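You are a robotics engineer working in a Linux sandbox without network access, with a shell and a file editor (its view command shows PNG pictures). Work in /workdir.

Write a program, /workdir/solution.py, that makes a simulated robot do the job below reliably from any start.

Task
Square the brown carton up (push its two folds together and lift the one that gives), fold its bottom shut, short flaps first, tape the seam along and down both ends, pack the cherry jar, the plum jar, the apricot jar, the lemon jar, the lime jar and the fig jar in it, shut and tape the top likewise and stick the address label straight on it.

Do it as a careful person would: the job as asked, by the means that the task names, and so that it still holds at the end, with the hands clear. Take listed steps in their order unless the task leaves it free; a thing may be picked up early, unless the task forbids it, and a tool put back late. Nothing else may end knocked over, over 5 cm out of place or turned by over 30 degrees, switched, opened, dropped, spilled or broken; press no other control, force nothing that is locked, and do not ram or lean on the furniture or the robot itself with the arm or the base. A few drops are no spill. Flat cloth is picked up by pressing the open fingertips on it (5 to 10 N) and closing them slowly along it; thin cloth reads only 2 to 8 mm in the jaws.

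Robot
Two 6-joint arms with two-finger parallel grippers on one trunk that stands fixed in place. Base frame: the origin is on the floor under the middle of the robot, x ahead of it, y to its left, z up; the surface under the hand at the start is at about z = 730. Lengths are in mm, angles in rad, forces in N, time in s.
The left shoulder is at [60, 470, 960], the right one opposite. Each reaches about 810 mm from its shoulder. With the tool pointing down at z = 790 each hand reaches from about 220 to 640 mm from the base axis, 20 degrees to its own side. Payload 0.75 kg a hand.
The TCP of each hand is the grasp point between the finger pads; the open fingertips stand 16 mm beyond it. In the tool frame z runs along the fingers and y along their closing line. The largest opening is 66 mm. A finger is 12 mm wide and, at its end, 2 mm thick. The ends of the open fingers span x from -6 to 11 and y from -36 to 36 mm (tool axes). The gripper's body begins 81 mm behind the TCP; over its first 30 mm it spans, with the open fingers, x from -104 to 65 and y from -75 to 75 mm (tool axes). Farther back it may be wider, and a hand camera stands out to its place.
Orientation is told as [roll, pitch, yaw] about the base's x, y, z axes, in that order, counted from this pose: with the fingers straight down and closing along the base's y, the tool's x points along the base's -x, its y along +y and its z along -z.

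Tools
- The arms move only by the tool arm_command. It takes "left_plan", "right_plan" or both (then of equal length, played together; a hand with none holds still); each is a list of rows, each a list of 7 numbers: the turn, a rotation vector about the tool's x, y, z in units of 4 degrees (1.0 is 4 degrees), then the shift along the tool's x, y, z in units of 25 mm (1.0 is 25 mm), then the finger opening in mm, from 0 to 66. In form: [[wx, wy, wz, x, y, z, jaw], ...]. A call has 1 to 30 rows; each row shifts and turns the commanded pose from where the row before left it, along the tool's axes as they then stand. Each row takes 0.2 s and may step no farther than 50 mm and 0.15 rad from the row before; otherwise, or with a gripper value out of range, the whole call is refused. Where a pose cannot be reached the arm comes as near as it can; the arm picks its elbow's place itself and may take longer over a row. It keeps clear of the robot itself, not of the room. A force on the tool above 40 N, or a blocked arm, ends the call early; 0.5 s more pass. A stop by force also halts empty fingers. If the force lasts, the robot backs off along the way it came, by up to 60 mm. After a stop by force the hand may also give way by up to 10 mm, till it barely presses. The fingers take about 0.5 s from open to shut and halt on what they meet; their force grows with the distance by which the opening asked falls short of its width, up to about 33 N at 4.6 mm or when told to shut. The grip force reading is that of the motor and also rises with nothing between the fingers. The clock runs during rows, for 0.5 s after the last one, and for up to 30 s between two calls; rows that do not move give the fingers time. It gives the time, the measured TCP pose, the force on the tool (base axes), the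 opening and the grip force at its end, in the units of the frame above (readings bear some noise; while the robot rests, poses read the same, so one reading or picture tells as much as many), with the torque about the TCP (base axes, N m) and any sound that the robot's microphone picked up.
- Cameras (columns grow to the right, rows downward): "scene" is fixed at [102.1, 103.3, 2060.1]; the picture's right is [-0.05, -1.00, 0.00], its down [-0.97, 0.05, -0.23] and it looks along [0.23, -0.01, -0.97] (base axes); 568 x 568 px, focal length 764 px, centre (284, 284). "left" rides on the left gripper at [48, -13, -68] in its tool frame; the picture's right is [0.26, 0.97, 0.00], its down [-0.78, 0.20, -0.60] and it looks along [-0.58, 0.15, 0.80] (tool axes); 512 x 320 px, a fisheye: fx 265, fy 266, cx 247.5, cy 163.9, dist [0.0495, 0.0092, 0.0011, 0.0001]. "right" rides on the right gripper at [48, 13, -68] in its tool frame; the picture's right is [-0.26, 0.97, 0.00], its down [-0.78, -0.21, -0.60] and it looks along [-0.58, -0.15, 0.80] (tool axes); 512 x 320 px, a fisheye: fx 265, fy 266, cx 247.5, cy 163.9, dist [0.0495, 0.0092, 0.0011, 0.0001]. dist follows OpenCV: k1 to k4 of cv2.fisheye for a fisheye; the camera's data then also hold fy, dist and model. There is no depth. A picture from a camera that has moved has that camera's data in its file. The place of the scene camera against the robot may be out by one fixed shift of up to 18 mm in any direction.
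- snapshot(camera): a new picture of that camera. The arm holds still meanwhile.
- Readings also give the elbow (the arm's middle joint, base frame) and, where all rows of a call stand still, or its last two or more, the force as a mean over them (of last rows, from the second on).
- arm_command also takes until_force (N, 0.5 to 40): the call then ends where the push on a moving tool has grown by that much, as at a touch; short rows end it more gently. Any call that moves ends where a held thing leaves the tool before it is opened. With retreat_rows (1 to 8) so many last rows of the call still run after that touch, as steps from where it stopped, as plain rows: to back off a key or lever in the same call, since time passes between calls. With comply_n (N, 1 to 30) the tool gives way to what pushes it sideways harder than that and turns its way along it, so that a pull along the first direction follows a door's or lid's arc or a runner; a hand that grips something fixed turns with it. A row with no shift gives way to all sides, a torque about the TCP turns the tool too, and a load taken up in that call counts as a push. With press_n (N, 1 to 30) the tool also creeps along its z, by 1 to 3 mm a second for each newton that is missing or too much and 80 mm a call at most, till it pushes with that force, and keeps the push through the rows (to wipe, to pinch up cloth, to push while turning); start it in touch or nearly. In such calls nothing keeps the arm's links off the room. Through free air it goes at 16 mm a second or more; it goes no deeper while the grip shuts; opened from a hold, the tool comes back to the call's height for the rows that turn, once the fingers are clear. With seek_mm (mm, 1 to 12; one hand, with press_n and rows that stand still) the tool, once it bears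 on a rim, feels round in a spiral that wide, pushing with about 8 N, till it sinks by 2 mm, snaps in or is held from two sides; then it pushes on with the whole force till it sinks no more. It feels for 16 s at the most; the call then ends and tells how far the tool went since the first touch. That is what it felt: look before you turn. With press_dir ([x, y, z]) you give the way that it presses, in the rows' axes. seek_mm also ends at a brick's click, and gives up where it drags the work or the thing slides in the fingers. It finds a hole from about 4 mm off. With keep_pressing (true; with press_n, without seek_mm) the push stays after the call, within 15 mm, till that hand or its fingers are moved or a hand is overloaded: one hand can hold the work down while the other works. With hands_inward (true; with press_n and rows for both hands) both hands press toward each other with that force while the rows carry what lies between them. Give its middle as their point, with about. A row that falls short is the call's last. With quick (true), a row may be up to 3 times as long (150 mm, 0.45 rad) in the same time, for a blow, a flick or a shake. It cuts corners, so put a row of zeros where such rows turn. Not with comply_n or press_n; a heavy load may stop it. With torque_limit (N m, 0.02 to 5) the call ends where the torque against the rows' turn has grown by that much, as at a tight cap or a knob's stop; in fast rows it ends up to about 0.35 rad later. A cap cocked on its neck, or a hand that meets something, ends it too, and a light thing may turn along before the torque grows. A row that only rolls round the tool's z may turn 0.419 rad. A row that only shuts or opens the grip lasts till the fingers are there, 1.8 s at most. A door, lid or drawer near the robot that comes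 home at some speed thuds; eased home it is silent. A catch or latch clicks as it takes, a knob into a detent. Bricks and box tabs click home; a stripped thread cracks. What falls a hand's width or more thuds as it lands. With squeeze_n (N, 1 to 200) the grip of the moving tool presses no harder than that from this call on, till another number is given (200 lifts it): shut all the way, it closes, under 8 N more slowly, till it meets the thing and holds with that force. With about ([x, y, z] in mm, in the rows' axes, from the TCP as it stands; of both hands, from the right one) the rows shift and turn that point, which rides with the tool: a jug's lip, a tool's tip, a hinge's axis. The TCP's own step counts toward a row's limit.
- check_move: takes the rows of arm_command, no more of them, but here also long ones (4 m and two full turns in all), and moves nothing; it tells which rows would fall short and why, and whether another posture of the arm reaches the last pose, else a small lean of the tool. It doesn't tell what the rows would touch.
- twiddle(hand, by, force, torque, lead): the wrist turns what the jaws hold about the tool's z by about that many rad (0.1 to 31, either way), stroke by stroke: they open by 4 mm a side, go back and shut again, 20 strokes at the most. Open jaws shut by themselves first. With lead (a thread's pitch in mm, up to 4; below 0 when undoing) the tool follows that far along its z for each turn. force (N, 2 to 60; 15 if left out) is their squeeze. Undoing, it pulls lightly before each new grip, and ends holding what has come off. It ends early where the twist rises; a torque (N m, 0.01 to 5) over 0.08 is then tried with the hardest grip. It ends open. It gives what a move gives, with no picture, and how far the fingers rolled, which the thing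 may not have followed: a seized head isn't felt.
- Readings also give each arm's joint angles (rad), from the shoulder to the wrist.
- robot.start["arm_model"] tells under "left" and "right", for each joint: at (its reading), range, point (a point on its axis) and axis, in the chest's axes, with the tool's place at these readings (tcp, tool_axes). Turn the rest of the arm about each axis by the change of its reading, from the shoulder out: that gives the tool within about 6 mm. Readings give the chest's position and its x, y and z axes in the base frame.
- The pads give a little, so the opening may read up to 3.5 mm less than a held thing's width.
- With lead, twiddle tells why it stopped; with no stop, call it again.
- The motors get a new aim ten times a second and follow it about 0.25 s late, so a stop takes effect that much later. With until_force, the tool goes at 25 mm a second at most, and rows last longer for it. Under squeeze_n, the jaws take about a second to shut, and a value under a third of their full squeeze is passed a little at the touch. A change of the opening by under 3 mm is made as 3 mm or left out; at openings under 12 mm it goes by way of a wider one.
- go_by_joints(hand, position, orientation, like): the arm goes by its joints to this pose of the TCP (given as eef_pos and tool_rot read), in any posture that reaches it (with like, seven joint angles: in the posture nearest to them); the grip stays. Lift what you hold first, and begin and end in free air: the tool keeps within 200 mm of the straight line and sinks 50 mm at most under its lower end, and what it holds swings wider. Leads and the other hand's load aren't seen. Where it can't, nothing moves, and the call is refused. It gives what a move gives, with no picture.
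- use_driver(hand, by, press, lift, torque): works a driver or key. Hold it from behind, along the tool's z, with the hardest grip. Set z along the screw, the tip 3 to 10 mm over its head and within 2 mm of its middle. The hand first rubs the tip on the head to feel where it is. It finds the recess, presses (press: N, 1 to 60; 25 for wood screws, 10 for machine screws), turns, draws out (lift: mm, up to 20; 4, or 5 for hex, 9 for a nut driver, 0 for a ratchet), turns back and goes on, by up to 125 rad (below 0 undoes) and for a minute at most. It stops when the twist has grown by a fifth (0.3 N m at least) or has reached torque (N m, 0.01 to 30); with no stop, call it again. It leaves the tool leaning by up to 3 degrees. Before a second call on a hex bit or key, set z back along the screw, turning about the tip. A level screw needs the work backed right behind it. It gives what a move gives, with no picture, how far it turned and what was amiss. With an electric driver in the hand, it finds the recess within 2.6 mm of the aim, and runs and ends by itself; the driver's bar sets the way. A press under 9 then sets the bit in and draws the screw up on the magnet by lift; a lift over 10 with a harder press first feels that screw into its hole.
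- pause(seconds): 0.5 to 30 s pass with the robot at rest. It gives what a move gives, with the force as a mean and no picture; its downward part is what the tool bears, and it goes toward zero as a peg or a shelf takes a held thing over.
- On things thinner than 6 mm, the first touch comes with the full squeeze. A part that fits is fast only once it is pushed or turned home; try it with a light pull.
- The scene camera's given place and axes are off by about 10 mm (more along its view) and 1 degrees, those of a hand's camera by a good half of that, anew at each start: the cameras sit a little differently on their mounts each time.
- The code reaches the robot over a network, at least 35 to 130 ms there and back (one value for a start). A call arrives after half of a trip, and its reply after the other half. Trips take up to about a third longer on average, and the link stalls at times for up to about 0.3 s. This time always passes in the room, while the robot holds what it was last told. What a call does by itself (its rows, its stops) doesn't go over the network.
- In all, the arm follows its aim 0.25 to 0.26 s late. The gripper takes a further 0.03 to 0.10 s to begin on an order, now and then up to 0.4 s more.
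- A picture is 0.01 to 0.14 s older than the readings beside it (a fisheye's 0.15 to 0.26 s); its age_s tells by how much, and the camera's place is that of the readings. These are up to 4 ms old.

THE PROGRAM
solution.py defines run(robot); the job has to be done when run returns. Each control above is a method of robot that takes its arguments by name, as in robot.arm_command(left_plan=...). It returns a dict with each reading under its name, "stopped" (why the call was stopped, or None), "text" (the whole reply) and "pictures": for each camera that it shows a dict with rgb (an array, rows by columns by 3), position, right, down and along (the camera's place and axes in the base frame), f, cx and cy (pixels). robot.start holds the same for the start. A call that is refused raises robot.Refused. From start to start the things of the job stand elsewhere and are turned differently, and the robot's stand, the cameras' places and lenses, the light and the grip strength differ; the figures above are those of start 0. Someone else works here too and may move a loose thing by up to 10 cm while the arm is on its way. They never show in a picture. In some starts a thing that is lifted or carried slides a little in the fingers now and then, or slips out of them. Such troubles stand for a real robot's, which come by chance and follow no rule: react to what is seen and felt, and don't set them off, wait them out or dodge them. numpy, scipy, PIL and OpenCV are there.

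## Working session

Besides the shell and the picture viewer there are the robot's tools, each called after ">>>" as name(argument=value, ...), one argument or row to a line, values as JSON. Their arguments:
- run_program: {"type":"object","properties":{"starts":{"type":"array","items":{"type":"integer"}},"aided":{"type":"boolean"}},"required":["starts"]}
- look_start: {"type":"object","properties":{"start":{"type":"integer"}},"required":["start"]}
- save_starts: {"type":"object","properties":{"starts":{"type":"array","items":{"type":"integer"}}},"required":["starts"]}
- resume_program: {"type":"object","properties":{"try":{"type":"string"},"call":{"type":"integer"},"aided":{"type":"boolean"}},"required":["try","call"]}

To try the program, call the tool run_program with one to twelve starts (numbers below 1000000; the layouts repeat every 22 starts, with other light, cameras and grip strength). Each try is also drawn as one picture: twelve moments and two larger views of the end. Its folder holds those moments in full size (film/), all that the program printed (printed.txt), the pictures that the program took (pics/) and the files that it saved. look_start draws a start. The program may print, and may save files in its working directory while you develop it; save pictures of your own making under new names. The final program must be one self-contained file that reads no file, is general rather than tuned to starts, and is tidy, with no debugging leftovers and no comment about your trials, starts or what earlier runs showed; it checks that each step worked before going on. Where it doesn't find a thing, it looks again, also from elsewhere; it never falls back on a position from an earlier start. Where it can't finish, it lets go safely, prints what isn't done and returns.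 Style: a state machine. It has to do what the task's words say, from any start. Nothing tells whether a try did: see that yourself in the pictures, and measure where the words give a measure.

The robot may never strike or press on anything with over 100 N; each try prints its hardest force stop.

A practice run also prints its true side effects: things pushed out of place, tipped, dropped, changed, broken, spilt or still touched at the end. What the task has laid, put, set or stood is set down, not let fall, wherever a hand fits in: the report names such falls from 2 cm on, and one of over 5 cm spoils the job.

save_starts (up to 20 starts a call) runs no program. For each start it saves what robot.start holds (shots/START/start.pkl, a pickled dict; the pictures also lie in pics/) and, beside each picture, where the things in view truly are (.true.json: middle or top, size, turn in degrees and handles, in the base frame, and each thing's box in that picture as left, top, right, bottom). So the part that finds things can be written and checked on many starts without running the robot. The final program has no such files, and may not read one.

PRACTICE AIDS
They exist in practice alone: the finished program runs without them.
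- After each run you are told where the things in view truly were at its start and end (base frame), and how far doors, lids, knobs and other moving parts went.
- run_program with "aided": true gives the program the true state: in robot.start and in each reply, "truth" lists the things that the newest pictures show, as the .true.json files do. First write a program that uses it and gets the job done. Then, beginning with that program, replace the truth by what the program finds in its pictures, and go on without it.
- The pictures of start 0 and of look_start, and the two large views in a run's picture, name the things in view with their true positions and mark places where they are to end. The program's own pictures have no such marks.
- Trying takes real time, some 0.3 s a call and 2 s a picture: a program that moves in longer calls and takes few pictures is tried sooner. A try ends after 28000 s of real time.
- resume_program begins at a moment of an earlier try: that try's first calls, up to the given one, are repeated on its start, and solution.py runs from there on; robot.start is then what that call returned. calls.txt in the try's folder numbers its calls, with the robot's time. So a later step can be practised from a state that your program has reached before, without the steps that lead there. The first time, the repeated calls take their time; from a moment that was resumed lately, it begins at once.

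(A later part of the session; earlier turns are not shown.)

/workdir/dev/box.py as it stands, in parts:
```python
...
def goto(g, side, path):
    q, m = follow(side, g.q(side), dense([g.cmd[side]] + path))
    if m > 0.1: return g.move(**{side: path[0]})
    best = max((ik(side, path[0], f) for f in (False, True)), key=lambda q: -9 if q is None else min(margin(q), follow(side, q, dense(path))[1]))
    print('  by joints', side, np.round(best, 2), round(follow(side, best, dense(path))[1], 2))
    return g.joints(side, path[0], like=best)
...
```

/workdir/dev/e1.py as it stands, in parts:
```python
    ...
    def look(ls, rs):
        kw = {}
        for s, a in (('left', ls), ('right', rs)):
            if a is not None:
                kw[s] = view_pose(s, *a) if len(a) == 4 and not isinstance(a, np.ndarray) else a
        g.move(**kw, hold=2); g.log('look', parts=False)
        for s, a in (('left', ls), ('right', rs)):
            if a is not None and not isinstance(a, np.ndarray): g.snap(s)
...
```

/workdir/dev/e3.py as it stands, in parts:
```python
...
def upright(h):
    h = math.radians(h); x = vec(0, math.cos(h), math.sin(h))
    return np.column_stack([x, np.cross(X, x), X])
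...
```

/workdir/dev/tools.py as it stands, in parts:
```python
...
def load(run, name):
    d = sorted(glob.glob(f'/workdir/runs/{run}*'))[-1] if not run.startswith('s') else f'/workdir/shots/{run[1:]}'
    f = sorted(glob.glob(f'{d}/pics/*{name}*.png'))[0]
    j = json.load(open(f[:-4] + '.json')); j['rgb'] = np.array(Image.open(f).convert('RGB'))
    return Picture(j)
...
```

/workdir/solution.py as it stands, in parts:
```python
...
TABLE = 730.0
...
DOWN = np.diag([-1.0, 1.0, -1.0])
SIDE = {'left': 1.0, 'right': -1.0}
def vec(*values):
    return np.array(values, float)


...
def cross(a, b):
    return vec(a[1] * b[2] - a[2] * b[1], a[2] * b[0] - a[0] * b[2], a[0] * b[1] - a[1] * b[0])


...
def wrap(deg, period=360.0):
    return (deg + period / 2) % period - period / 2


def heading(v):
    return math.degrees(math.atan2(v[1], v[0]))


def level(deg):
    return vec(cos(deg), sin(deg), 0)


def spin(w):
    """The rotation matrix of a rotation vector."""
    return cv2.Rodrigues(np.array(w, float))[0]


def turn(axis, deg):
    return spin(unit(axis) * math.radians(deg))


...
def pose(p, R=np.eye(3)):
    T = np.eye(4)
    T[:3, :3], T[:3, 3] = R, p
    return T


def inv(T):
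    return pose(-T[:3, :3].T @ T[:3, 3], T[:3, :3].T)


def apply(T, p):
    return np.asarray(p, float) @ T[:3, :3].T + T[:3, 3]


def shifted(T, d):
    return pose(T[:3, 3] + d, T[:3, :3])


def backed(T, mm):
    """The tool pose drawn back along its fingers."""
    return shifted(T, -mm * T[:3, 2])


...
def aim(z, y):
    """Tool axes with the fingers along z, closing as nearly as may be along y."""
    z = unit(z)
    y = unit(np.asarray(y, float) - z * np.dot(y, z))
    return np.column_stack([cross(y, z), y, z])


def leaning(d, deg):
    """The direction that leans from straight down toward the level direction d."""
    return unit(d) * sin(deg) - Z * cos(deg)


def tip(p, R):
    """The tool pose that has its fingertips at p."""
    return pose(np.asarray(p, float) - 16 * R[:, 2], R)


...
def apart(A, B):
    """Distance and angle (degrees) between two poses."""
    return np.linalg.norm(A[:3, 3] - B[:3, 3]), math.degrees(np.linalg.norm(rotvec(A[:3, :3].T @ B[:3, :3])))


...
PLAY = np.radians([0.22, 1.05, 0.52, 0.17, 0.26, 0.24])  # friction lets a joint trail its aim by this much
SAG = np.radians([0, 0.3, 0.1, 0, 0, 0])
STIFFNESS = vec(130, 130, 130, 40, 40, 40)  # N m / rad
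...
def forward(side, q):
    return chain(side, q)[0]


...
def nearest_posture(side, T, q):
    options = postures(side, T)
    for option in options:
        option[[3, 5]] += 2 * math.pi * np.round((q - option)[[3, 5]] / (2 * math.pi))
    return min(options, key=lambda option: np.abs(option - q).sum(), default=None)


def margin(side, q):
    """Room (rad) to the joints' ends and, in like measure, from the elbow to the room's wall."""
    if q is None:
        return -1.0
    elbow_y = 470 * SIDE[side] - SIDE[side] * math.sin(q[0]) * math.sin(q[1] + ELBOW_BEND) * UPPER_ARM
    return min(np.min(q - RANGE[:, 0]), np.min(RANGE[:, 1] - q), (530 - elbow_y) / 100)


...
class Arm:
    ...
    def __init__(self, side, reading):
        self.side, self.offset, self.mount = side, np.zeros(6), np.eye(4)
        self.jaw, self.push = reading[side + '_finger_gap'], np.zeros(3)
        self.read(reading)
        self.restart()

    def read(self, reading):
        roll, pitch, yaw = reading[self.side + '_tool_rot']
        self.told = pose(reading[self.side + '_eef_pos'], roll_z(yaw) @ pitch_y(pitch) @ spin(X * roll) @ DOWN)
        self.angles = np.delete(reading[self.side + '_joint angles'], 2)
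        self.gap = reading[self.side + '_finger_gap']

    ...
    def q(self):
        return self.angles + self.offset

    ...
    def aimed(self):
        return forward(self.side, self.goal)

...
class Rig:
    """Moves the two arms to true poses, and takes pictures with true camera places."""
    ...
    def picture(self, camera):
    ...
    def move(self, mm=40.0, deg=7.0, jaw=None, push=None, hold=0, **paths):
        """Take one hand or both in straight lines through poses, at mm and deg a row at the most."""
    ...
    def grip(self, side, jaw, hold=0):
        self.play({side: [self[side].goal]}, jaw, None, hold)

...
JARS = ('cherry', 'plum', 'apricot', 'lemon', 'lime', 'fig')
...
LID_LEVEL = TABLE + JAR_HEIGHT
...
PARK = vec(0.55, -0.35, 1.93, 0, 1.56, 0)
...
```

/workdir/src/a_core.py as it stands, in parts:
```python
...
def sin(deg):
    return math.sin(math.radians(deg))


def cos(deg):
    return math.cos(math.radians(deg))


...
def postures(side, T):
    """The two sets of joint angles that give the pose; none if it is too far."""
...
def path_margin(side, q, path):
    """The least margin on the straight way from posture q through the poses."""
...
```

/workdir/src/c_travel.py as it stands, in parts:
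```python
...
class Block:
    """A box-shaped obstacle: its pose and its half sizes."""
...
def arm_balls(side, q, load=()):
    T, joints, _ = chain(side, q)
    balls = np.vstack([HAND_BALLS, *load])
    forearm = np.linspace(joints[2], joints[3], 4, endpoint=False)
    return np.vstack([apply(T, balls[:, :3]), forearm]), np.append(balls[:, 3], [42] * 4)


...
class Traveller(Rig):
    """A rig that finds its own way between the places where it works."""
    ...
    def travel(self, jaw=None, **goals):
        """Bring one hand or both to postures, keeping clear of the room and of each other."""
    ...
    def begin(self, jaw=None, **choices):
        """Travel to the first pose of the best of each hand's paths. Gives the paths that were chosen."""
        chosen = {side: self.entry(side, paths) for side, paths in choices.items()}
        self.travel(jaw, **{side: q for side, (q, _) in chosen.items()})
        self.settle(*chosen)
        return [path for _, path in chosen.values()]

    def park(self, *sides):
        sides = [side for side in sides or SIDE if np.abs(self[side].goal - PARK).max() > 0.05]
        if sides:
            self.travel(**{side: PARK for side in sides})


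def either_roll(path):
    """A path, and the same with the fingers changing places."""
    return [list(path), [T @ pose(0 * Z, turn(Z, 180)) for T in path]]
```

View /workdir/start0/pics/000_scene.png

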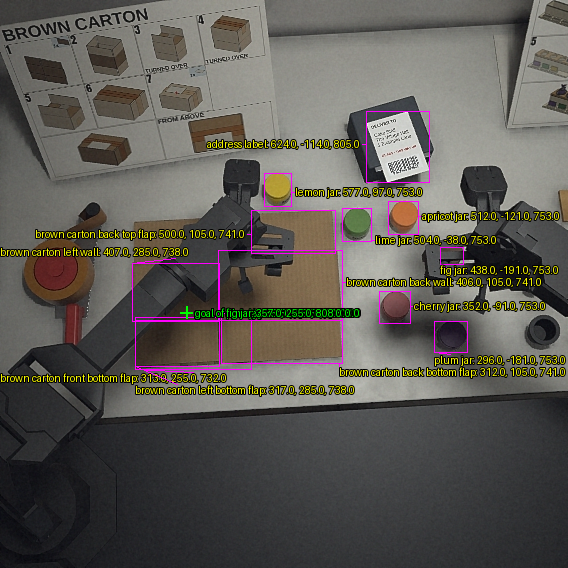

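```bash
cd /workdir; cat dev/t_cal.py | head -40; head -20 runs/041_start2/calls.txt; ls runs/041_start2; python3 - <<'E'
import json,glob
j=json.load(open(glob.glob('shots/3/pics/*scene.true.json')[0]))
print(type(j)); 
for t in (j if isinstance(j,list) else j.values()): print(t)
E
```

```text
exec(open('/workdir/dev/t_lids.py').read().split("if __name__")[0])
import glob
class Fake:
    def __init__(s,st): s.start=pickle.load(open(f'/workdir/shots/{st%22}/start.pkl','rb'))
def survey(f):
    P,truth=pics(f); g=Rig(Fake(int(f.split('start')[1].split('/')[0]))); jars=calibrate(g,P); return g,P,jars
def true_things(st): return {t['name'].replace('brown carton ',''):t for c in ('left','right','scene') for t in json.load(open(f'/workdir/shots/{st%22}/pics/000_{c}.true.json'))['things']}
if __name__=='__main__':
  for f in sorted(sum([glob.glob(f'/workdir/runs/{a}_start*/survey.pkl') for a in sys.argv[1:]],[])):
    st=int(f.split('start')[1].split('/')[0]); tr=true_things(st)
    t0=time.time(); g,P,jars=survey(f)
    print(st,'%.1fs'%(time.time()-t0),len(g.miss),np.percentile(g.miss,[50,90,100]),g.miss[-4:],'err',[np.round(jars[k][:2]-tr[k+' jar']['centre'][:2],1).tolist() for k in jars])
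    for s in SIDE: print('   ',s,np.degrees(g[s].offset),g[s].mount[:3,3],np.degrees(rotvec(g[s].mount[:3,:3])))
    for s in SIDE:
        D=[inv(forward(s,p.angles)@MOUNT[s])@p.told for p in P if p.camera==s]; print('    told',s,np.mean([d[:3,3] for d in D],0),np.std([d[:3,3] for d in D],0),np.degrees(np.std([rotvec(d[:3,:3]) for d in D],0)))
1 1.4 s go_by_joints
2 2.8 s go_by_joints
3 2.9 s snapshot
4 5.3 s arm_command
5 6.3 s pause
6 6.4 s snapshot
7 10.0 s arm_command
8 11.1 s pause
9 11.1 s snapshot
10 15.1 s arm_command
11 16.1 s pause
12 16.2 s snapshot
13 18.6 s arm_command
14 19.7 s pause
15 19.7 s snapshot
16 24.9 s arm_command
17 26.0 s pause
18 26.0 s snapshot
19 29.2 s arm_command
20 31.7 s arm_command
calls.txt
film
film.png
pics
press.pkl
printed.txt
solution.py
survey.pkl
<class 'dict'>
0.0
[{'name': 'cherry jar', 'centre': [279.0, 0.0, 753.0], 'size': [48.0, 48.0, 46.0], 'yaw': -156.0, 'tilt': 0, 'foot_top_z': [730.0, 776.0], 'box': [314, 400, 345, 434]}, {'name': 'brown carton inside', 'top': [398.0, 341.0, 808.0], 'size': [198.0, 138.0], 'yaw': -103.0}, {'name': 'plum jar', 'centre': [320.0, -181.0, 753.0], 'size': [48.0, 48.0, 46.0], 'yaw': 152.0, 'tilt': 0, 'foot_top_z': [730.0, 776.0], 'box': [426, 395, 462, 429]}, {'name': 'apricot jar', 'centre': [592.0, 182.0, 753.0], 'size': [48.0, 48.0, 46.0], 'yaw': 25.0, 'tilt': 0, 'foot_top_z': [730.0, 776.0], 'box': [246, 217, 272, 250]}, {'name': 'lemon jar', 'centre': [371.0, -8.0, 753.0], 'size': [48.0, 48.0, 46.0], 'yaw': 23.0, 'tilt': 0, 'foot_top_z': [730.0, 776.0], 'box': [327, 347, 357, 381]}, {'name': 'lime jar', 'centre': [478.0, 18.0, 753.0], 'size': [48.0, 48.0, 46.0], 'yaw': -12.0, 'tilt': 0, 'foot_top_z': [730.0, 776.0], 'box': [322, 287, 350, 320]}, {'name': 'fig jar', 'centre': [509.0, -189.0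, 753.0], 'size': [48.0, 48.0, 46.0], 'yaw': 67.0, 'tilt': 0, 'foot_top_z': [730.0, 776.0]}, {'name': 'address label', 'centre': [626.0, -113.0, 805.0], 'size': [76.0, 114.0, 0.0], 'yaw': -71.0, 'tilt': 0, 'foot_top_z': [804.0, 806.0], 'box': [395, 199, 448, 260]}, {'name': 'brown carton back bottom flap', 'centre': [322.0, 205.0, 741.0], 'handles': [[285.0, 178.0, 741.0]], 'moves': 'turns', 'axis': [-0.22, -0.98, 0.0], 'pivot': [359.0, 196.0, 741.0], 'now': 0.0, 'shut_open': [90.0, 0.0], 'box': [151, 330, 278, 416]}, {'name': 'brown carton left bottom flap', 'centre': [365.0, 379.0, 738.0], 'handles': [[331.0, 362.0, 739.0]], 'moves': 'turns', 'axis': [-0.22, -0.97, 0.03], 'pivot': [403.0, 371.0, 738.0], 'now': 0.0, 'shut_open': [90.0, 0.0], 'box': [79, 299, 170, 366]}, {'name': 'brown carton front bottom flap', 'centre': [355.0, 351.0, 732.0], 'handles': [[333.0, 390.0, 732.0]], 'moves': 'turns', 'axis': [0.22, 0.98, 0.0], 'pivot': [392.0, 342.0, 732.0], 'now': 0.0, 'shut_open': [90.0, 0.0], 'box': [78, 330, 180, 382]}, {'name': 'brown carton back wall', 'centre': [413.0, 184.0, 741.0], 'moves': 'turns', 'axis': [-0.98, 0.22, 0.0], 'pivot': [390.0, 81.0, 739.0], 'now': 178.0, 'shut_open': [90.0, 0.0], 'box': [170, 276, 305, 376]}, {'name': 'brown carton left wall', 'centre': [453.0, 359.0, 738.0], 'moves': 'turns', 'axis': [-0.98, 0.22, 0.0], 'pivot': [436.0, 286.0, 739.0], 'now': 2.0, 'shut_open': [90.0, 0.0], 'box': [100, 251, 198, 328]}, {'name': 'brown carton right bottom flap', 'centre': [319.0, 174.0, 734.0], 'handles': [[295.0, 204.0, 734.0]], 'moves': 'turns', 'axis': [0.22, 0.97, -0.03], 'pivot': [356.0, 166.0, 734.0], 'now': -0.0, 'shut_open': [90.0, 0.0]}, {'name': 'brown carton right wall', 'centre': [406.0, 154.0, 734.0], 'moves': 'turns', 'axis': [-0.98,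 0.22, 0.0], 'pivot': [423.0, 228.0, 733.0], 'now': 2.0, 'shut_open': [90.0, 0.0]}, {'name': 'brown carton left top flap', 'centre': [541.0, 339.0, 738.0], 'handles': [[570.0, 333.0, 738.0]], 'moves': 'turns', 'axis': [0.22, 0.97, -0.03], 'pivot': [504.0, 348.0, 738.0], 'now': 0.0, 'shut_open': [90.0, 0.0], 'box': [130, 226, 215, 278]}]
```

```bash
cd /workdir; cat > dev/layouts.py <<'E'
import json,glob,numpy as np,math
from PIL import Image,ImageDraw
def true_things(st): return {t['name'].replace('brown carton ',''):t for c in ('left','right','scene') for t in json.load(open(f'/workdir/shots/{st%22}/pics/000_{c}.true.json'))['things']}
def flat(st):
    t=true_things(st)['inside']; yaw=t['yaw']+90; a=np.array([math.cos(math.radians(yaw)),math.sin(math.radians(yaw))]); b=np.array([-a[1],a[0]])
    return np.array(t['top'][:2])+50*a-75*b,yaw,a,b
if __name__=='__main__':
    W=Image.new('RGB',(6*300,4*230),'white'); s=0.3
    for st in range(22):
        im=Image.new('RGB',(296,226),(235,235,235)); d=ImageDraw.Draw(im); P=lambda p:((680-p[1])*s,(800-p[0])*s)
        c,yaw,a,b=flat(st); T=true_things(st)
        d.polygon([P(c+i*131*a+j*180*b) for i,j in((1,1),(1,-1),(-1,-1),(-1,1))],fill=(190,140,90))
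        for k,t in T.items():
            if 'jar' in k: x,y=P(t['centre']); d.ellipse([x-24*s,y-24*s,x+24*s,y+24*s],fill='red'); d.text((x-4,y-5),k[:2],fill='black')
            if 'label' in k: x,y=P(t['centre']); d.rectangle([x-60*s,y-75*s,x+60*s,y+45*s],outline='black')
            if 'gun' in k: x,y=P(t['centre']); d.ellipse([x-60*s,y-60*s,x+60*s,y+60*s],outline='blue')
        for x in(200,400,600): d.line([P((x,680)),P((x,-300))],fill=(150,150,255))
        for y in(-200,0,200,400): d.line([P((800,y)),P((100,y))],fill=(150,150,255) if y else 'green')
        d.text((2,2),f'{st} c{c.round().astype(int).tolist()} yaw{yaw}',fill='black')
        W.paste(im,(300*(st%6),230*(st//6)))
    W.save('v/a.png')
E
python3 dev/layouts.py
```

```text
(no output)
```

View /workdir/v/a.png

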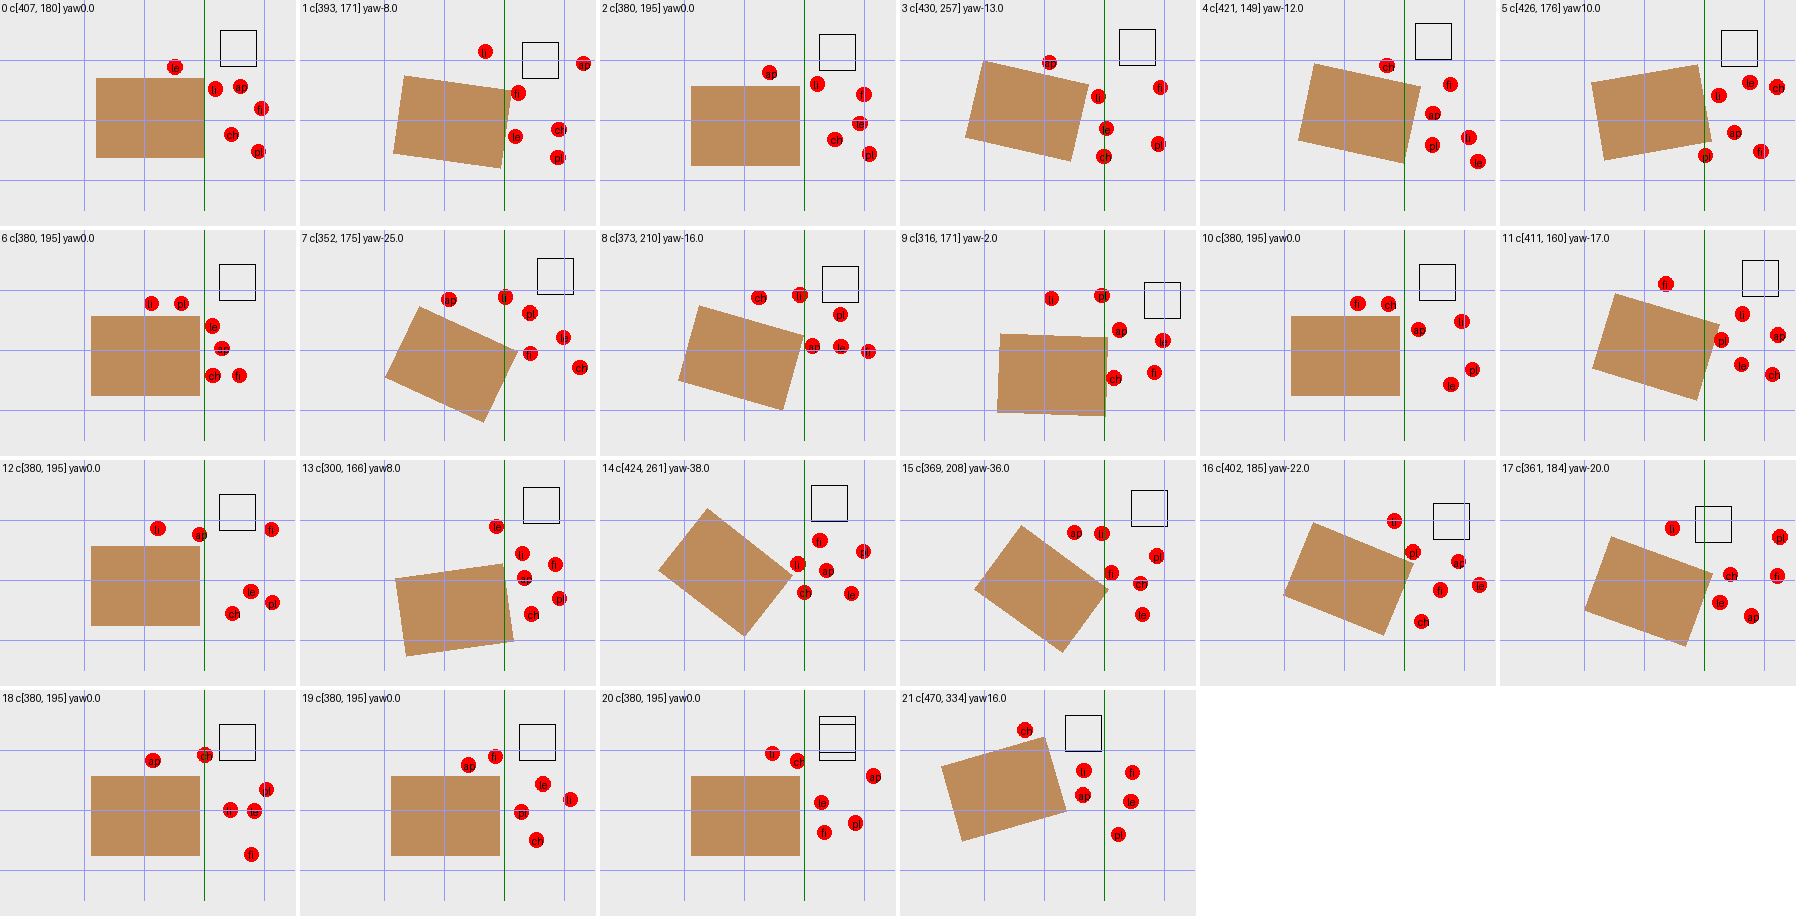

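```bash
cd /workdir; cat > src/d_carton.py <<'E'


# ---------------------------------------------------------------- the carton

LONG, SHORT, DEEP, FLAP, CARD = 210.0, 150.0, 112.0, 75.0, 3.0
SHORT_FLAPS, LONG_FLAPS = (0, 2), (1, 3)


class Lying:
    """The carton flat or on its side. Its frame is on the table under the lower long wall, x toward its top end."""

    def __init__(self, x, y, yaw, opening):
        self.values, self.opening = vec(x, y, yaw, opening), opening
        self.T = pose([x, y, TABLE], turn(Z, yaw))
        self.slope = vec(0, -cos(opening), sin(opening)) * SHORT
        self.middle = self.T @ pose(self.slope / 2)

    def block(self):
        return Block(self.middle, [DEEP / 2 + FLAP, (LONG + abs(self.slope[1])) / 2, self.slope[2] / 2 + 8])


class Standing:
    """The carton on one end. Its frame is in the middle of the upper rim, x along the long walls.

    The upper flaps are numbered from +x round to the left; their angles count inward from upright.
    """

    def __init__(self, x, y, yaw, skew, *flaps, rim):
        self.values, self.yaw, self.skew, self.flaps, self.rim = vec(x, y, yaw, skew, *flaps), yaw, skew, vec(*flaps), rim
        self.T = pose([x, y, rim], turn(Z, yaw))
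        self.u, self.v, self.middle = self.T[:3, :3].T[0], self.T[:3, :3].T[1], self.T[:3, 3]

    def flap(self, i, angle=None):
        """A flap's frame: in the middle of its hinge, y out of its outer face and z toward its edge."""
        sign = 1 if i < 2 else -1
        if i in SHORT_FLAPS:
            place, outward = vec(sign * 106, 0, -4), sign * level(self.skew)
        else:
            place, outward = sign * 76 * level(90 + self.skew), sign * Y
        return self.T @ pose(place, aim(Z, outward) @ turn(X, self.flaps[i] if angle is None else angle))

    def block(self):
        out = FLAP * np.sin(np.radians(np.clip(-self.flaps, 0, 90)))
        top = self.rim + FLAP * max(map(cos, self.flaps))
        return Block(shifted(self.T, ((top + TABLE) / 2 - self.rim) * Z),
                     [108 + out[::2].max(), 78 + out[1::2].max(), (top - TABLE) / 2])
E
cat > src/f_job.py <<'E'


# ---------------------------------------------------------------- the job

SURVEY = {'left': [(0.3, 0.7, 0.8, 0.1, 1.8, -1.3), (0.6, 0.9, 0.6, 1.0, 1.6, 0.7), (0.8, 0.1, 2.1, 1.5, 0.5, 0.0),
                   (1.1, 0.3, 1.7, -0.2, 0.6, -0.9), (1.4, 0.8, 0.8, -0.6, 1.6, 0.2)],
          'right': [(1.5, 0.8, 0.9, -1.1, 1.7, -1.4), (1.3, 0.5, 1.4, -0.6, 1.8, 0.1), (1.0, -0.1, 2.3, -1.0, 0.5, -0.7),
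                    (0.6, 0.0, 2.0, 1.1, 0.5, 0.0), (0.4, 0.5, 1.2, 0.2, 1.6, -1.2)]}
FLAT_PLACE = pose([392, 195, TABLE], turn(Z, -12))  # where both arms can square the carton
WORK_PLACE, WORK_YAW = vec(350, 65, 0), 40.0  # where both arms can work on the standing carton
NO_PUSH = np.zeros(3)


def in_the_way(p):
    """Whether a jar at p stands where the carton or the hands will have to be."""
    a, b, _ = apply(inv(FLAT_PLACE), p)
    return abs(a) < 157 and b > -212 or abs(a) < 55 and b > -280 or np.linalg.norm((p - WORK_PLACE)[:2]) < 180


class Job:
    def __init__(self, robot):
        self.rig, self.jars, self.carton = Traveller(robot), {}, None

    def survey(self):
        rig = self.rig
        for side in SIDE:
            rig.go_by_joints(side, PARK)
        pictures = [rig.picture('scene')]
        for left, right in zip(SURVEY['left'], SURVEY['right']):
            rig.travel(66, left=vec(*left), right=vec(*right))
            pictures += [rig.picture(side) for side in SIDE]
        rig.park()
        self.jars = calibrate(rig, pictures)
        for arm in rig.arms.values():
            arm.goal = arm.goal + arm.offset
        self.look()
        return 'slide'

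    # ------------------------------------------------------------ setting the carton up

    def slide(self):
        """Drag the flat carton with two fingertips to where it can be squared."""
        rig, flat = self.rig, pose([*self.carton.middle[:2, 3], TABLE], self.carton.T[:3, :3])
        distance, angle = apart(flat, FLAT_PLACE)
        if distance < 15 and angle < 6:
            return 'square'
        start, end = [T @ tip(vec(0, 0, 7), DOWN) for T in (flat, FLAT_PLACE)]
        rig.begin(66, left=[[shifted(start, 50 * Z), start, end]])
        rig.move(left=start, mm=15, push=-7 * Z, hold=1)
        self.note('pressed')
        rig.move(left=end, mm=14, deg=3, hold=1)
        self.note('dragged')
        rig.move(left=shifted(end, 50 * Z), mm=20, push=NO_PUSH)
        self.look()
        return 'slide'

    def square(self):
        """Push the folds together, follow the one that rises, and bend the walls well past square so that they stay."""
        rig, G = self.rig, self.carton.T

        def hands(opening, slid, left_lean, right_lean, left_up, right_up, squeeze):
            wall = vec(0, -cos(opening), sin(opening))
            return (G @ tip((103 - slid - squeeze) * Y + left_up * wall, turn(X, -left_lean) @ DOWN),
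                    G @ tip((squeeze - 105 - slid) * Y + right_up * wall, turn(X, right_lean) @ DOWN))

        stages = [(0, 0, 10, 35, 0, 146, -18), (0, 0, 10, 35, 0, 146, 6), (12, 0, 10, 35, 0, 146, 9), (20, 0, 10, 35, 0, 146, 9),
                  (35, 20, 12, 35, 0, 146, 5), (55, 70, 22, 40, 0, 142, 0), (75, 115, 33, 45, 0, 138, 0),
                  (82, 115, 50, 45, 40, 138, -2), (100, 115, 65, 45, 55, 135, 0), (120, 115, 70, 45, 60, 135, 0)]
        left, right = zip(*[hands(*stage) for stage in stages])
        rig.begin(0, left=[[shifted(left[0], 60 * Z), *left]], right=[[shifted(right[0], 60 * Z), *right]])
        rig.move(left=left[0], right=right[0], mm=15, push=-3 * Z, hold=1)
        self.note('down')
        rig.move(left=left[1], right=right[1], mm=8, hold=1)
        self.note('squeezed')
        rig.move(left=left[2:4], right=right[2:4], mm=8, push={'right': NO_PUSH})
        self.note('20')
        rig.move(left=left[4:7], right=right[4:7], mm=9, deg=4)
        self.note('75')
        rig.move(left=left[7:], right=right[7:], mm=9, deg=4, push=NO_PUSH)
        self.note('120')
        across = G[:3, 1]
        rig.move(left=[shifted(left[-1], 22 * across + 10 * Z), shifted(left[-1], 90 * across + 110 * Z)], mm=25)
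        rig.move(right=shifted(right[-1], 30 * across - 35 * Z), mm=8, hold=1)
        self.note('135')
        rig.move(right=[shifted(right[-1], b * across + z * Z) for b, z in ((20, -5), (-10, 30), (-50, 70), (-100, 110))], mm=14)
        self.expect(Lying(*apply(G, -115 * Y)[:2], self.carton.values[2], 88))
        self.look()
        return 'stand'

    def stand(self):
        """Take the upper bottom flap and stand the carton on its top end."""
        rig, lying = self.rig, self.carton
        start, yaw = lying.middle[:3, 3], lying.values[2]

        def hand(t):
            a = 90 * t
            middle = start + (WORK_PLACE - start) * t * t
            middle[2] = TABLE + 76 * cos(a) + 131 * sin(a) + 22 * min(1, 3 * t)
            tube = pose(middle, turn(Z, yaw + (WORK_YAW - 90 - yaw) * t * t) @ turn(Y, a))
            pitch = turn(Y, 19 - 14 * t)
            return tube @ pose([-110, 20 + lying.slope[1] / 2, 74.5], aim(pitch @ level(-24), pitch @ Z))

        path = [hand(t) for t in np.linspace(0, 1, 13)]
        path[0] = shifted(path[0], 3 * Z)
        rig.begin(45, left=[[backed(path[0], 50), *path]])
        rig.move(left=path[0], mm=15, hold=1)
        self.pinch('left')
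        rig.move(left=path[1:], mm=18, deg=4)
        self.note('turned')
        rig.move(left=shifted(path[-1], -24 * Z), mm=8, hold=1)
        self.note('set')
        rig.grip('left', 45, hold=1)
        rig.move(left=shifted(path[-1], 45 * Z), mm=25)
        self.expect(Standing(*WORK_PLACE[:2], WORK_YAW, 0, 0, 0, 0, 0, rim=TABLE + FLAP + DEEP))
        self.look()
        return 'crease'

    def pinch(self, side):
        self.rig.grip(side, 0, hold=2)
        self.note('pinched')

    def expect(self, carton):
        self.carton = carton
        self.rig.blocks['carton'] = carton.block()

    # ------------------------------------------------------------ folding an end shut

    def crease(self):
        """Bend each short flap in between the long ones, where it keeps the carton square."""
        rig = self.rig
        for i in SHORT_FLAPS:
            carton = self.carton
            if carton.flaps[i] > 12:
                continue
            path = [carton.flap(i, a) @ pose(60 * Z, DOWN) for a in np.linspace(carton.flaps[i], 48, 5)]
            path, = rig.begin(40, left=either_roll([backed(path[0], 55), *path]))
            rig.move(left=path[1], mm=20, hold=1)
            self.pinch('left')
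            rig.move(left=path[2:] + [path[3]], mm=10, deg=4)
            rig.grip('left', 40, hold=1)
            rig.move(left=backed(path[3], 55), mm=25)
            self.expect(carton.folded({i: 23}))
            self.look()
        return 'fold_short'

    def fingertip(self, i, angle, lean, along=0.0):
        """The pose in which shut fingers bear on the outside of a flap that is at this angle."""
        inward = -self.carton.flap(i, 0)[:3, 1]
        return tip(apply(self.carton.flap(i, angle), [along, 0, 55]), aim(leaning(inward, lean), cross(Z, inward)))

    def fold_short(self):
        """Push both short flaps in at once, as far as they go, so that they stay nearly level."""
        rig, carton = self.rig, self.carton
        first = carton.flaps[::2].min() - 25
        sweep = [(a, 45) for a in np.linspace(first, 70, 6)] + [(90, 42), (120, 36), (140, 33), (155, 30)]
        paths = {side: [self.fingertip(i, *stage) for stage in sweep] for side, i in zip(SIDE, SHORT_FLAPS)}
        rig.begin(0, **{side: [[shifted(path[0], 50 * Z), *path]] for side, path in paths.items()})
        rig.move(**{side: path[0] for side, path in paths.items()}, mm=20)
        rig.move(**{side: path[1:] for side, path in paths.items()}, mm=10, hold=1)
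        self.note('folded')
        rig.move(**{side: [path[-3], path[-4], shifted(path[-4], 100 * Z)] for side, path in paths.items()}, mm=20)
        self.expect(carton.folded({0: 80, 2: 80}))
        self.look()
        return 'fold_long'

    def roll_flap(self, i, angle):
        """The right hand's pose as it holds a long flap by its near end."""
        end = 1 if i == 1 else -1
        return self.carton.flap(i, angle) @ pose([-88 * end, 0, 56], aim(leaning(end * X, 65), -end * Y))

    def fold_long(self):
        """Roll the first long flap in while the other hand keeps the far short flap out of its way."""
        rig, carton = self.rig, self.carton
        roll = [self.roll_flap(3, a) for a in np.linspace(carton.flaps[3], 55, 5)] + [self.roll_flap(3, 72)]
        hold = [self.fingertip(0, a, lean, -10) for a, lean in ((60, 40), (100, 35))]
        rig.begin(40, right=[[backed(roll[0], 60), *roll]])
        rig.move(right=roll[0], mm=15, hold=1)
        self.pinch('right')
        rig.begin(0, left=[[shifted(hold[0], 70 * Z), *hold]])
        rig.move(left=hold, mm=15, hold=1)
        self.note('held')
        rig.move(right=roll[1:-1], mm=8, deg=3.5)
        self.note('55')
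        rig.move(left=[shifted(hold[1], 25 * carton.u + 30 * Z), shifted(hold[1], 30 * carton.u + 30 * carton.v + 120 * Z)], mm=20)
        rig.move(right=[roll[-1], self.roll_flap(3, 45)], mm=8, deg=4)
        rig.grip('right', 25, hold=1)
        rig.move(right=backed(rig['right'].aimed, 60), mm=20)
        self.expect(carton.folded({3: 40}))
        self.look()
        return 'fold_last'

    def fold_last(self):
        rig, carton = self.rig, self.carton
        roll = [self.roll_flap(1, a) for a in np.linspace(carton.flaps[1], 72, 6)]
        rig.begin(40, right=[[backed(roll[0], 60), *roll]])
        rig.move(right=roll[0], mm=15, hold=1)
        self.pinch('right')
        rig.move(right=roll[1:] + [self.roll_flap(1, 45)], mm=8, deg=4)
        rig.grip('right', 25, hold=1)
        rig.move(right=backed(rig['right'].aimed, 60), mm=20)
        self.expect(carton.folded({1: 40}))
        self.look()
        return 'end'
E
python3 - <<'E'
s=open('/workdir/src/d_carton.py').read()
s=s.replace('''    def block(self):
        out = FLAP''','''    def folded(self, angles):
        return Standing(*self.values[:4], *[angles.get(i, a) for i, a in enumerate(self.flaps)], rim=self.rim)

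    def block(self):
        out = FLAP''')
open('/workdir/src/d_carton.py','w').write(s)
E
cat > dev/harness.py <<'E'


# ---- dev only
import pickle, sys, types, base64, traceback
np.set_printoptions(precision=2, suppress=True, linewidth=170)
DRY = False
_M = types.ModuleType('sol'); sys.modules['sol'] = _M; _mod = Rig.__module__
for _n, _c in list(globals().items()):
    if isinstance(_c, type) and _c.__module__ == _mod and _n[0] != '_' and _n not in dir(__import__('builtins')): _c.__module__ = 'sol'; setattr(_M, _n, _c)
_call = Rig.call
def _logged(self, name, **a):
    self.n = getattr(self, 'n', 0) + 1
    r = _call(self, name, **a)
    if 'truth' in r: self.truth = {t['name'].replace('brown carton ', ''): t for t in r['truth']}
    if 'time' in r: self.time = r['time']
    if 'left_force' in r: self.F = {s: r[s + '_force'] for s in SIDE}
    odd = [l[:150] for l in r['text'].split('\n') if l and not l.startswith(('left_', 'right_', 'chest', 'time', 'left joints allow', 'right joints allow', 'hardest press', 'stops so far'))]
    if odd and name not in ('snapshot', 'go_by_joints'): print('  note:', odd)
    return r
Rig.call = _logged
_pic = Rig.picture
def _picture(self, camera):
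    p = _pic(self, camera)
    if not DRY:
        pickle.dump(dict(pic=p.__dict__.copy(), truth=getattr(self, 'truth', None), q={s: self[s].q for s in SIDE}, state=getattr(self, 'state', None), fix=getattr(self, 'fix', None),
                         expect=getattr(self, 'expected', None)), open(f'p_{self.n:03d}_{camera}.pkl', 'wb'))
    return p
Rig.picture = _picture
def _ints(v): return np.round(v).astype(int).tolist()
def true_tube(g):
    t = g.truth; th = getattr(g, 'th', 90.0)
    for k in ('left wall', 'right wall'):
        if k in t: th = t[k]['now']
    if 'back wall' in t: th = 180 - t['back wall']['now']
    g.th = th; d = vec(-cos(th), sin(th), 0) * 75; u = 105 * X
    P = {'back wall': d, 'left wall': u, 'right wall': -u}
    for e, s in (('bottom', -1), ('top', 1)):
        P[f'front {e} flap'] = -d + Z * 56 * s; P[f'back {e} flap'] = d + Z * 56 * s
        P[f'left {e} flap'] = u + Z * 52 * s; P[f'right {e} flap'] = -u + Z * 52 * s
    A = [p for k, p in P.items() if k in t]; B = [t[k]['pivot'] if 'flap' in k else t[k]['centre'] for k in P if k in t]
    if 'inside' in t: A.append(-d + vec(0, 75, -50)); B.append(t['inside']['top'])
    if len(A) < 3: return None
    A = np.array(A); B = np.array(B, float); U, _, V = np.linalg.svd((B - B.mean(0)).T @ (A - A.mean(0)))
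    R = U @ np.diag([1, 1, np.linalg.det(U @ V)]) @ V
    return g.fix @ pose(B.mean(0) - R @ A.mean(0), R), th, P
def true_carton(g, guess):
    r = true_tube(g)
    if r is None: return guess
    C, th, P = r
    if abs(C[2, 2]) < 0.7:
        p = apply(C, P['front top flap'] * (1, 1, 0)); L = Lying(p[0], p[1], heading(C[:3, 2]), th); L.tilt = C[2, :3]
        return L
    end = 'top' if C[2, 2] > 0 else 'bottom'; ref = guess.yaw if isinstance(guess, Standing) else 40
    yaw = ref + wrap(heading(C[:3, 0]) - ref, 180); flaps = list(guess.flaps) if isinstance(guess, Standing) else [0] * 4
    for k, p in P.items():
        if end in k and k in g.truth: flaps[round((heading(C[:3, :3] @ (p * (1, 1, 0))) - yaw) / 90) % 4] = g.truth[k]['now']
    S = Standing(*C[:2, 3], yaw, (90 - th) * (-1 if end == 'top' else 1), *flaps, rim=guess.rim if isinstance(guess, Standing) else C[2, 3] + 56); S.tilt = vec(*C[2, :2], C[2, 3] + 56)
    return S
def _show(c): return f"{type(c).__name__[0]}{_ints(c.values)}" + (f" t{np.round(c.tilt, 2).tolist()}" if hasattr(c, 'tilt') else '')
def _note(self, tag):
    g = self.rig; t = f"  [{getattr(g, 'time', 0):.0f}] {tag}"
    for s in SIDE:
        m = g[s]; A = m.at
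        if np.abs(m.goal - PARK).max() > 0.06: t += f" {s[0].upper()} e{_ints(A[:3,3]-m.aimed[:3,3])} {apart(A,m.aimed)[1]:.0f}d F{_ints(g.F[s])} g{m.gap:.0f}"
    if not DRY and hasattr(g, 'fix') and self.carton is not None: t += ' ' + _show(true_carton(g, self.carton))
    if not DRY and not QUIET: print(t.replace(', ', ','))
Job.note = _note
_expect = Job.expect
def _expect2(self, c): _expect(self, c); self.rig.expected = (type(c).__name__, c.values, getattr(c, 'rim', None))
Job.expect = _expect2
def _true_look(self):
    g = self.rig; g.park()
    if DRY: return self.expect(self.carton or Lying(*DRY_FLAT))
    g.picture('scene')
    if not hasattr(g, 'fix'):
        d = np.array([self.jars[k] - g.truth[k + ' jar']['centre'] for k in self.jars if k + ' jar' in g.truth]); g.fix = pose([*np.median(d, 0)[:2], 0]); print('  fix', g.fix[:2, 3], 'spread', d[:, :2].std(0))
    self.expect(true_carton(g, self.carton)); print(f"  [{g.time:.0f}] look {_show(self.carton)}".replace(', ', ','))
if not hasattr(Job, 'look') or TRUE_LOOK: Job.look = _true_look
def _dump(job, state):
    g = job.rig; keep = g.robot, g.reading; g.robot = g.reading = None
    pickle.dump((job, state), open(f'ck_{g.n:03d}_{state}.pkl', 'wb')); g.robot, g.reading = keep
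def run(robot):
    if RESUME:
        job, state = pickle.loads(base64.b64decode(RESUME)); job.rig.robot = robot; job.rig.reading = robot.start
        for a in job.rig.arms.values(): a.read(robot.start)
        state = FIRST or state
    else: job, state = Job(robot), 'survey'
    last = None; count = 0
    while state not in ('end', STOP):
        job.rig.state = state; print(f"{state} @{getattr(job.rig, 'n', 0)}"); count = count + 1 if state == last else 0; last = state
        if count > 7: break
        try: state = getattr(job, state)()
        except Trouble as e:
            print('TROUBLE', e, [f.lineno for f in traceback.extract_tb(sys.exc_info()[2])][1:]); job.note('at'); 
            if not DRY: job.rig.picture('scene')
            break
        if not DRY: _dump(job, state)
E
cat > dev/mk.py <<'E'
"""mk.py [from=RUN:state[:k]] [first=state] [stop=state] [quiet] [see] [extra files] -> solution.py"""
import sys, glob, base64, os, py_compile
os.chdir('/workdir'); o = dict(a.split('=') for a in sys.argv[1:] if '=' in a); extra = [a for a in sys.argv[1:] if a.endswith('.py')]
src = ''.join(open(f).read() for f in sorted(glob.glob('src/[a-y]_*.py')))
resume = None
if 'from' in o:
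    run, state, *k = o['from'].split(':'); d = sorted(glob.glob(f'runs/{run}*'))[-1]
    f = sorted(glob.glob(f'{d}/ck_*_{state}.pkl'))[int(k[0]) if k else 0]; resume = base64.b64encode(open(f, 'rb').read()).decode()
    n = int(os.path.basename(f).split('_')[1]); print('resume', os.path.basename(d), n, open(d + '/calls.txt').read().split('\n')[n - 1])
src += f"\nRESUME = {resume!r}\nFIRST = {o.get('first')!r}\nSTOP = {o.get('stop')!r}\nQUIET = {'quiet' in sys.argv}\nTRUE_LOOK = {'see' not in sys.argv}\n"
src += open('dev/harness.py').read() + ''.join(open(f).read() for f in extra)
open('solution.py', 'w').write(src); py_compile.compile('solution.py', doraise=True)
E
cat > dev/dry.py <<'E'
"""dry run of solution.py on a kinematic stand-in"""
import sys, pickle, time
sys.path.insert(0, '/workdir/dev')
exec(compile(open('/workdir/solution.py').read(), 'solution.py', 'exec'))
from layouts import flat, true_things
DRY = True; st = int(sys.argv[1]) if len(sys.argv) > 1 else 0
c, yaw, a, b = flat(st); DRY_FLAT = (*(c + 75 * b), yaw, 2)
PLAY[:] = 0; SAG[:] = 0; STIFFNESS[:] = 1e9
class Fake:
    class Refused(Exception): pass
    def __init__(s):
        s.start = pickle.load(open(f'/workdir/shots/{st}/start.pkl', 'rb')); s.start.pop('truth', None); s.t = 0; s.q = {k: np.delete(s.start[k + '_joint angles'], 2) for k in SIDE}; s.jaw = {k: 66 for k in SIDE}; s.worst = {}
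    def reply(s):
        r = dict(s.start, text='', stopped=None, time=s.t)
        for k in SIDE:
            T = forward(k, s.q[k]); R = T[:3, :3] @ DOWN
            r.update({k + '_eef_pos': T[:3, 3], k + '_joint angles': np.insert(s.q[k], 2, 0), k + '_finger_gap': s.jaw[k], k + '_tool_rot': [math.atan2(R[2, 1], R[2, 2]), -math.asin(np.clip(R[2, 0], -1, 1)), math.atan2(R[1, 0], R[0, 0])]})
        return r
    def arm_command(s, **p):
        plans = {k: p[k + '_plan'] for k in SIDE if k + '_plan' in p}; n = len(next(iter(plans.values()))); s.t += 0.2 * n + 0.7
        for i in range(n):
            for k, rows in plans.items():
                r = rows[i]; q = nearest_posture(k, forward(k, s.q[k]) @ pose(np.array(r[3:6]) * 25, spin(np.radians(r[:3]) * 4)), s.q[k]); s.q[k] = q; s.jaw[k] = r[6]
                w = s.worst.setdefault(G.state, {}); w[k] = min(w.get(k, 9), margin(k, q)); pts, rad = arm_balls(k, q)
                w['room'] = min(w.get('room', 999), min((bl.distance(pts[2:]) - rad[2:] + (50 if j == 0 else 0)).min() for j, bl in enumerate(ROOM)))
            (p1, r1), (p2, r2) = [arm_balls(k, s.q[k]) for k in SIDE]; w['arms'] = min(w.get('arms', 999), (np.linalg.norm(p1[:, None] - p2, axis=-1) - r1[:, None] - r2).min()); w['t'] = s.t
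        return s.reply()
    def go_by_joints(s, hand, like, **k): s.q[hand] = np.delete(like, 2); s.t += 2; print('   by joints', hand); return s.reply()
    def pause(s, seconds): s.t += seconds; return s.reply()
    def snapshot(s, camera): return s.reply()
def calibrate(rig, pictures): return {k: vec(*true_things(st)[k + ' jar']['centre'][:2], LID_LEVEL) for k in JARS if k + ' jar' in true_things(st)}
_init = Job.__init__
def _i(self, robot):
    global G; _init(self, robot); G = self.rig
Job.__init__ = _i
_slide = Job.slide
def _s(self):
    r = _slide(self); self.expect(Lying(*apply(FLAT_PLACE, 75 * Y)[:2], heading(FLAT_PLACE[:3, 0]), 2)); return r
Job.slide = _s
exec(open('/workdir/dev/dry_stubs.py').read())
R = Fake(); t0 = time.time(); run(R)
for k, w in R.worst.items(): print(f'{k:12s}', ' '.join(f'{a}={b:.2f}' if a in SIDE else f'{a}={b:.0f}' for a, b in w.items()))
print('cpu %.1f' % (time.time() - t0))
E
touch dev/dry_stubs.py; python3 dev/mk.py && timeout 300 python3 dev/dry.py 0
```

```text
survey @0
   by joints left
   by joints right
slide @24
slide @29
square @29
stand @39
TROUBLE the left hand has no way to work at [241. 222. 898.] [910, 743, 684]
survey       left=0.32 room=104 right=0.40 arms=63 t=30
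slide        left=0.36 room=38 arms=428 t=39
square       left=0.08 room=-2 right=0.28 arms=142 t=66
cpu 1.4
```

```bash
cd /workdir; cat > dev/s1.py <<'E'
import glob
exec(''.join(open(f).read() for f in sorted(glob.glob('/workdir/src/[a-y]_*.py'))))
np.set_printoptions(precision=2, suppress=True, linewidth=170)
def ev(side,path):
    best=(-9,)
    for q in postures(side,path[0]):
        m=path_margin(side,q,path[1:]); room=999; q0=q
        if m>0:
            for T in path:
                q=nearest_posture(side,T,q); p,r=arm_balls(side,q); room=min(room,*[(b.distance(p)-r).min() for b in ROOM[1:]])
        if m>best[0]: best=(round(m,2),round(room),np.round(q0,1).tolist())
    return best
if __name__=='__main__':
  for start,yaw in ((vec(384,156,805),-12),(vec(400,140,805),-12),(vec(392,150,805),-4)):
    for az in(-24,-12,0,12):
      for uo in (20,-30):
        def hand(t):
            a = 90 * t
            middle = start + (WORK_PLACE - start) * t * t
            middle[2] = TABLE + 76 * cos(a) + 131 * sin(a) + 22 * min(1, 3 * t)
            tube = pose(middle, turn(Z, yaw + (WORK_YAW - 90 - yaw) * t * t) @ turn(Y, a))
            pitch = turn(Y, 19 - 14 * t)
            return tube @ pose([-110, uo, 74.5], aim(pitch @ level(az), pitch @ Z))
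        path=[hand(t) for t in np.linspace(0,1,13)]; path=[backed(path[0],50)]+path+[shifted(path[-1],25*Z)]
        print(start,yaw,az,uo,[ev('left',p) for p in either_roll(path)])
E
timeout 200 python3 dev/s1.py
```

```text
[384. 156. 805.] -12 -24 20 [(-1.0, 999, [1.3, 0.1, 2.9, -2.4, 1.2, 1.6]), (-1.0, 999, [1.3, 0.1, 2.9, -2.4, 1.2, -1.5])]
[384. 156. 805.] -12 -24 -30 [(-1.0, 999, [1.5, 0.2, 2.7, -2.3, 1.1, 1.5]), (-1.0, 999, [1.5, 0.2, 2.7, -2.3, 1.1, -1.6])]
[384. 156. 805.] -12 -12 20 [(-1.0, 999, [1.5, 0.1, 2.8, -1.9, 1.1, 1.4]), (-1.0, 999, [1.5, 0.1, 2.8, -1.9, 1.1, -1.8])]
[384. 156. 805.] -12 -12 -30 [(-1.0, 999, [1.6, 0.2, 2.6, -1.8, 1.1, 1.3]), (-1.0, 999, [1.6, 0.2, 2.6, -1.8, 1.1, -1.9])]
[384. 156. 805.] -12 0 20 [(-1.0, 999, [1.6, 0.2, 2.6, -1.6, 1.2, 1.2]), (-1.0, 999, [1.6, 0.2, 2.6, -1.6, 1.2, -2.0])]
[384. 156. 805.] -12 0 -30 [(-1.0, 999, [1.6, 0.3, 2.4, -1.5, 1.2, 1.1]), (-1.0, 999, [1.6, 0.3, 2.4, -1.5, 1.2, -2.1])]
[384. 156. 805.] -12 12 20 [(-1.0, 999, [1.6, 0.3, 2.4, -1.4, 1.3, 1.0]), (-1.0, 999, [1.6, 0.3, 2.4, -1.4, 1.3, -2.1])]
[384. 156. 805.] -12 12 -30 [(-1.0, 999, [1.7, 0.4, 2.2, -1.3, 1.3, 0.9]), (-1.0, 999, [1.7, 0.4, 2.2, -1.3, 1.3, -2.2])]
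[400. 140. 805.] -12 -24 20 [(-1.0, 999, [1.3, 0.1, 2.8, -2.5, 1.1, 1.6]), (-1.0, 999, [1.3, 0.1, 2.8, -2.5, 1.1, -1.5])]
[400. 140. 805.] -12 -24 -30 [(-1.0, 999, [1.4, 0.2, 2.7, -2.3, 1.1, 1.5]), (-1.0, 999, [1.4, 0.2, 2.7, -2.3, 1.1, -1.6])]
[400. 140. 805.] -12 -12 20 [(-1.0, 999, [1.5, 0.2, 2.7, -2.0, 1.1, 1.4]), (-1.0, 999, [1.5, 0.2, 2.7, -2.0, 1.1, -1.8])]
[400. 140. 805.] -12 -12 -30 [(-1.0, 999, [1.5, 0.2, 2.5, -1.9, 1.1, 1.3]), (-1.0, 999, [1.5, 0.2, 2.5, -1.9, 1.1, -1.9])]
[400. 140. 805.] -12 0 20 [(-1.0, 999, [1.5, 0.2, 2.5, -1.7, 1.2, 1.2]), (-1.0, 999, [1.5, 0.2, 2.5, -1.7, 1.2, -2.0])]
[400. 140. 805.] -12 0 -30 [(-1.0, 999, [1.6, 0.3, 2.4, -1.6, 1.2, 1.1]), (-1.0, 999, [1.6, 0.3, 2.4, -1.6, 1.2, -2.1])]
[400. 140. 805.] -12 12 20 [(-1.0, 999, [1.6, 0.3, 2.3, -1.4, 1.3, 1.0]), (-1.0, 999, [1.6, 0.3, 2.3, -1.4, 1.3, -2.1])]
[400. 140. 805.] -12 12 -30 [(-1.0, 999, [1.6, 0.4, 2.2, -1.4, 1.3, 0.9]), (-1.0, 999, [1.6, 0.4, 2.2, -1.4, 1.3, -2.2])]
[392. 150. 805.] -4 -24 20 [(-1.0, 999, [1.5, 0.2, 2.7, -2.1, 1.1, 1.5]), (-1.0, 999, [1.5, 0.2, 2.7, -2.1, 1.1, -1.6])]
[392. 150. 805.] -4 -24 -30 [(-1.0, 999, [1.5, 0.2, 2.6, -2.0, 1.1, 1.4]), (-1.0, 999, [1.5, 0.2, 2.6, -2.0, 1.1, -1.7])]
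[392. 150. 805.] -4 -12 20 [(-1.0, 999, [1.6, 0.2, 2.6, -1.7, 1.2, 1.3]), (-1.0, 999, [1.6, 0.2, 2.6, -1.7, 1.2, -1.9])]
[392. 150. 805.] -4 -12 -30 [(-1.0, 999, [1.6, 0.3, 2.4, -1.7, 1.2, 1.2]), (-1.0, 999, [1.6, 0.3, 2.4, -1.7, 1.2, -2.0])]
[392. 150. 805.] -4 0 20 [(-1.0, 999, [1.6, 0.3, 2.4, -1.4, 1.3, 1.1]), (-1.0, 999, [1.6, 0.3, 2.4, -1.4, 1.3, -2.1])]
[392. 150. 805.] -4 0 -30 [(-1.0, 999, [1.6, 0.4, 2.2, -1.4, 1.3, 1.0]), (-1.0, 999, [1.6, 0.4, 2.2, -1.4, 1.3, -2.2])]
[392. 150. 805.] -4 12 20 [(-1.0, 999, [1.6, 0.4, 2.2, -1.2, 1.4, 0.9]), (-1.0, 999, [1.6, 0.4, 2.2, -1.2, 1.4, -2.2])]
[392. 150. 805.] -4 12 -30 [(-1.0, 999, [1.6, 0.5, 2.0, -1.2, 1.4, 0.8]), (-1.0, 999, [1.6, 0.5, 2.0, -1.2, 1.4, -2.3])]
```

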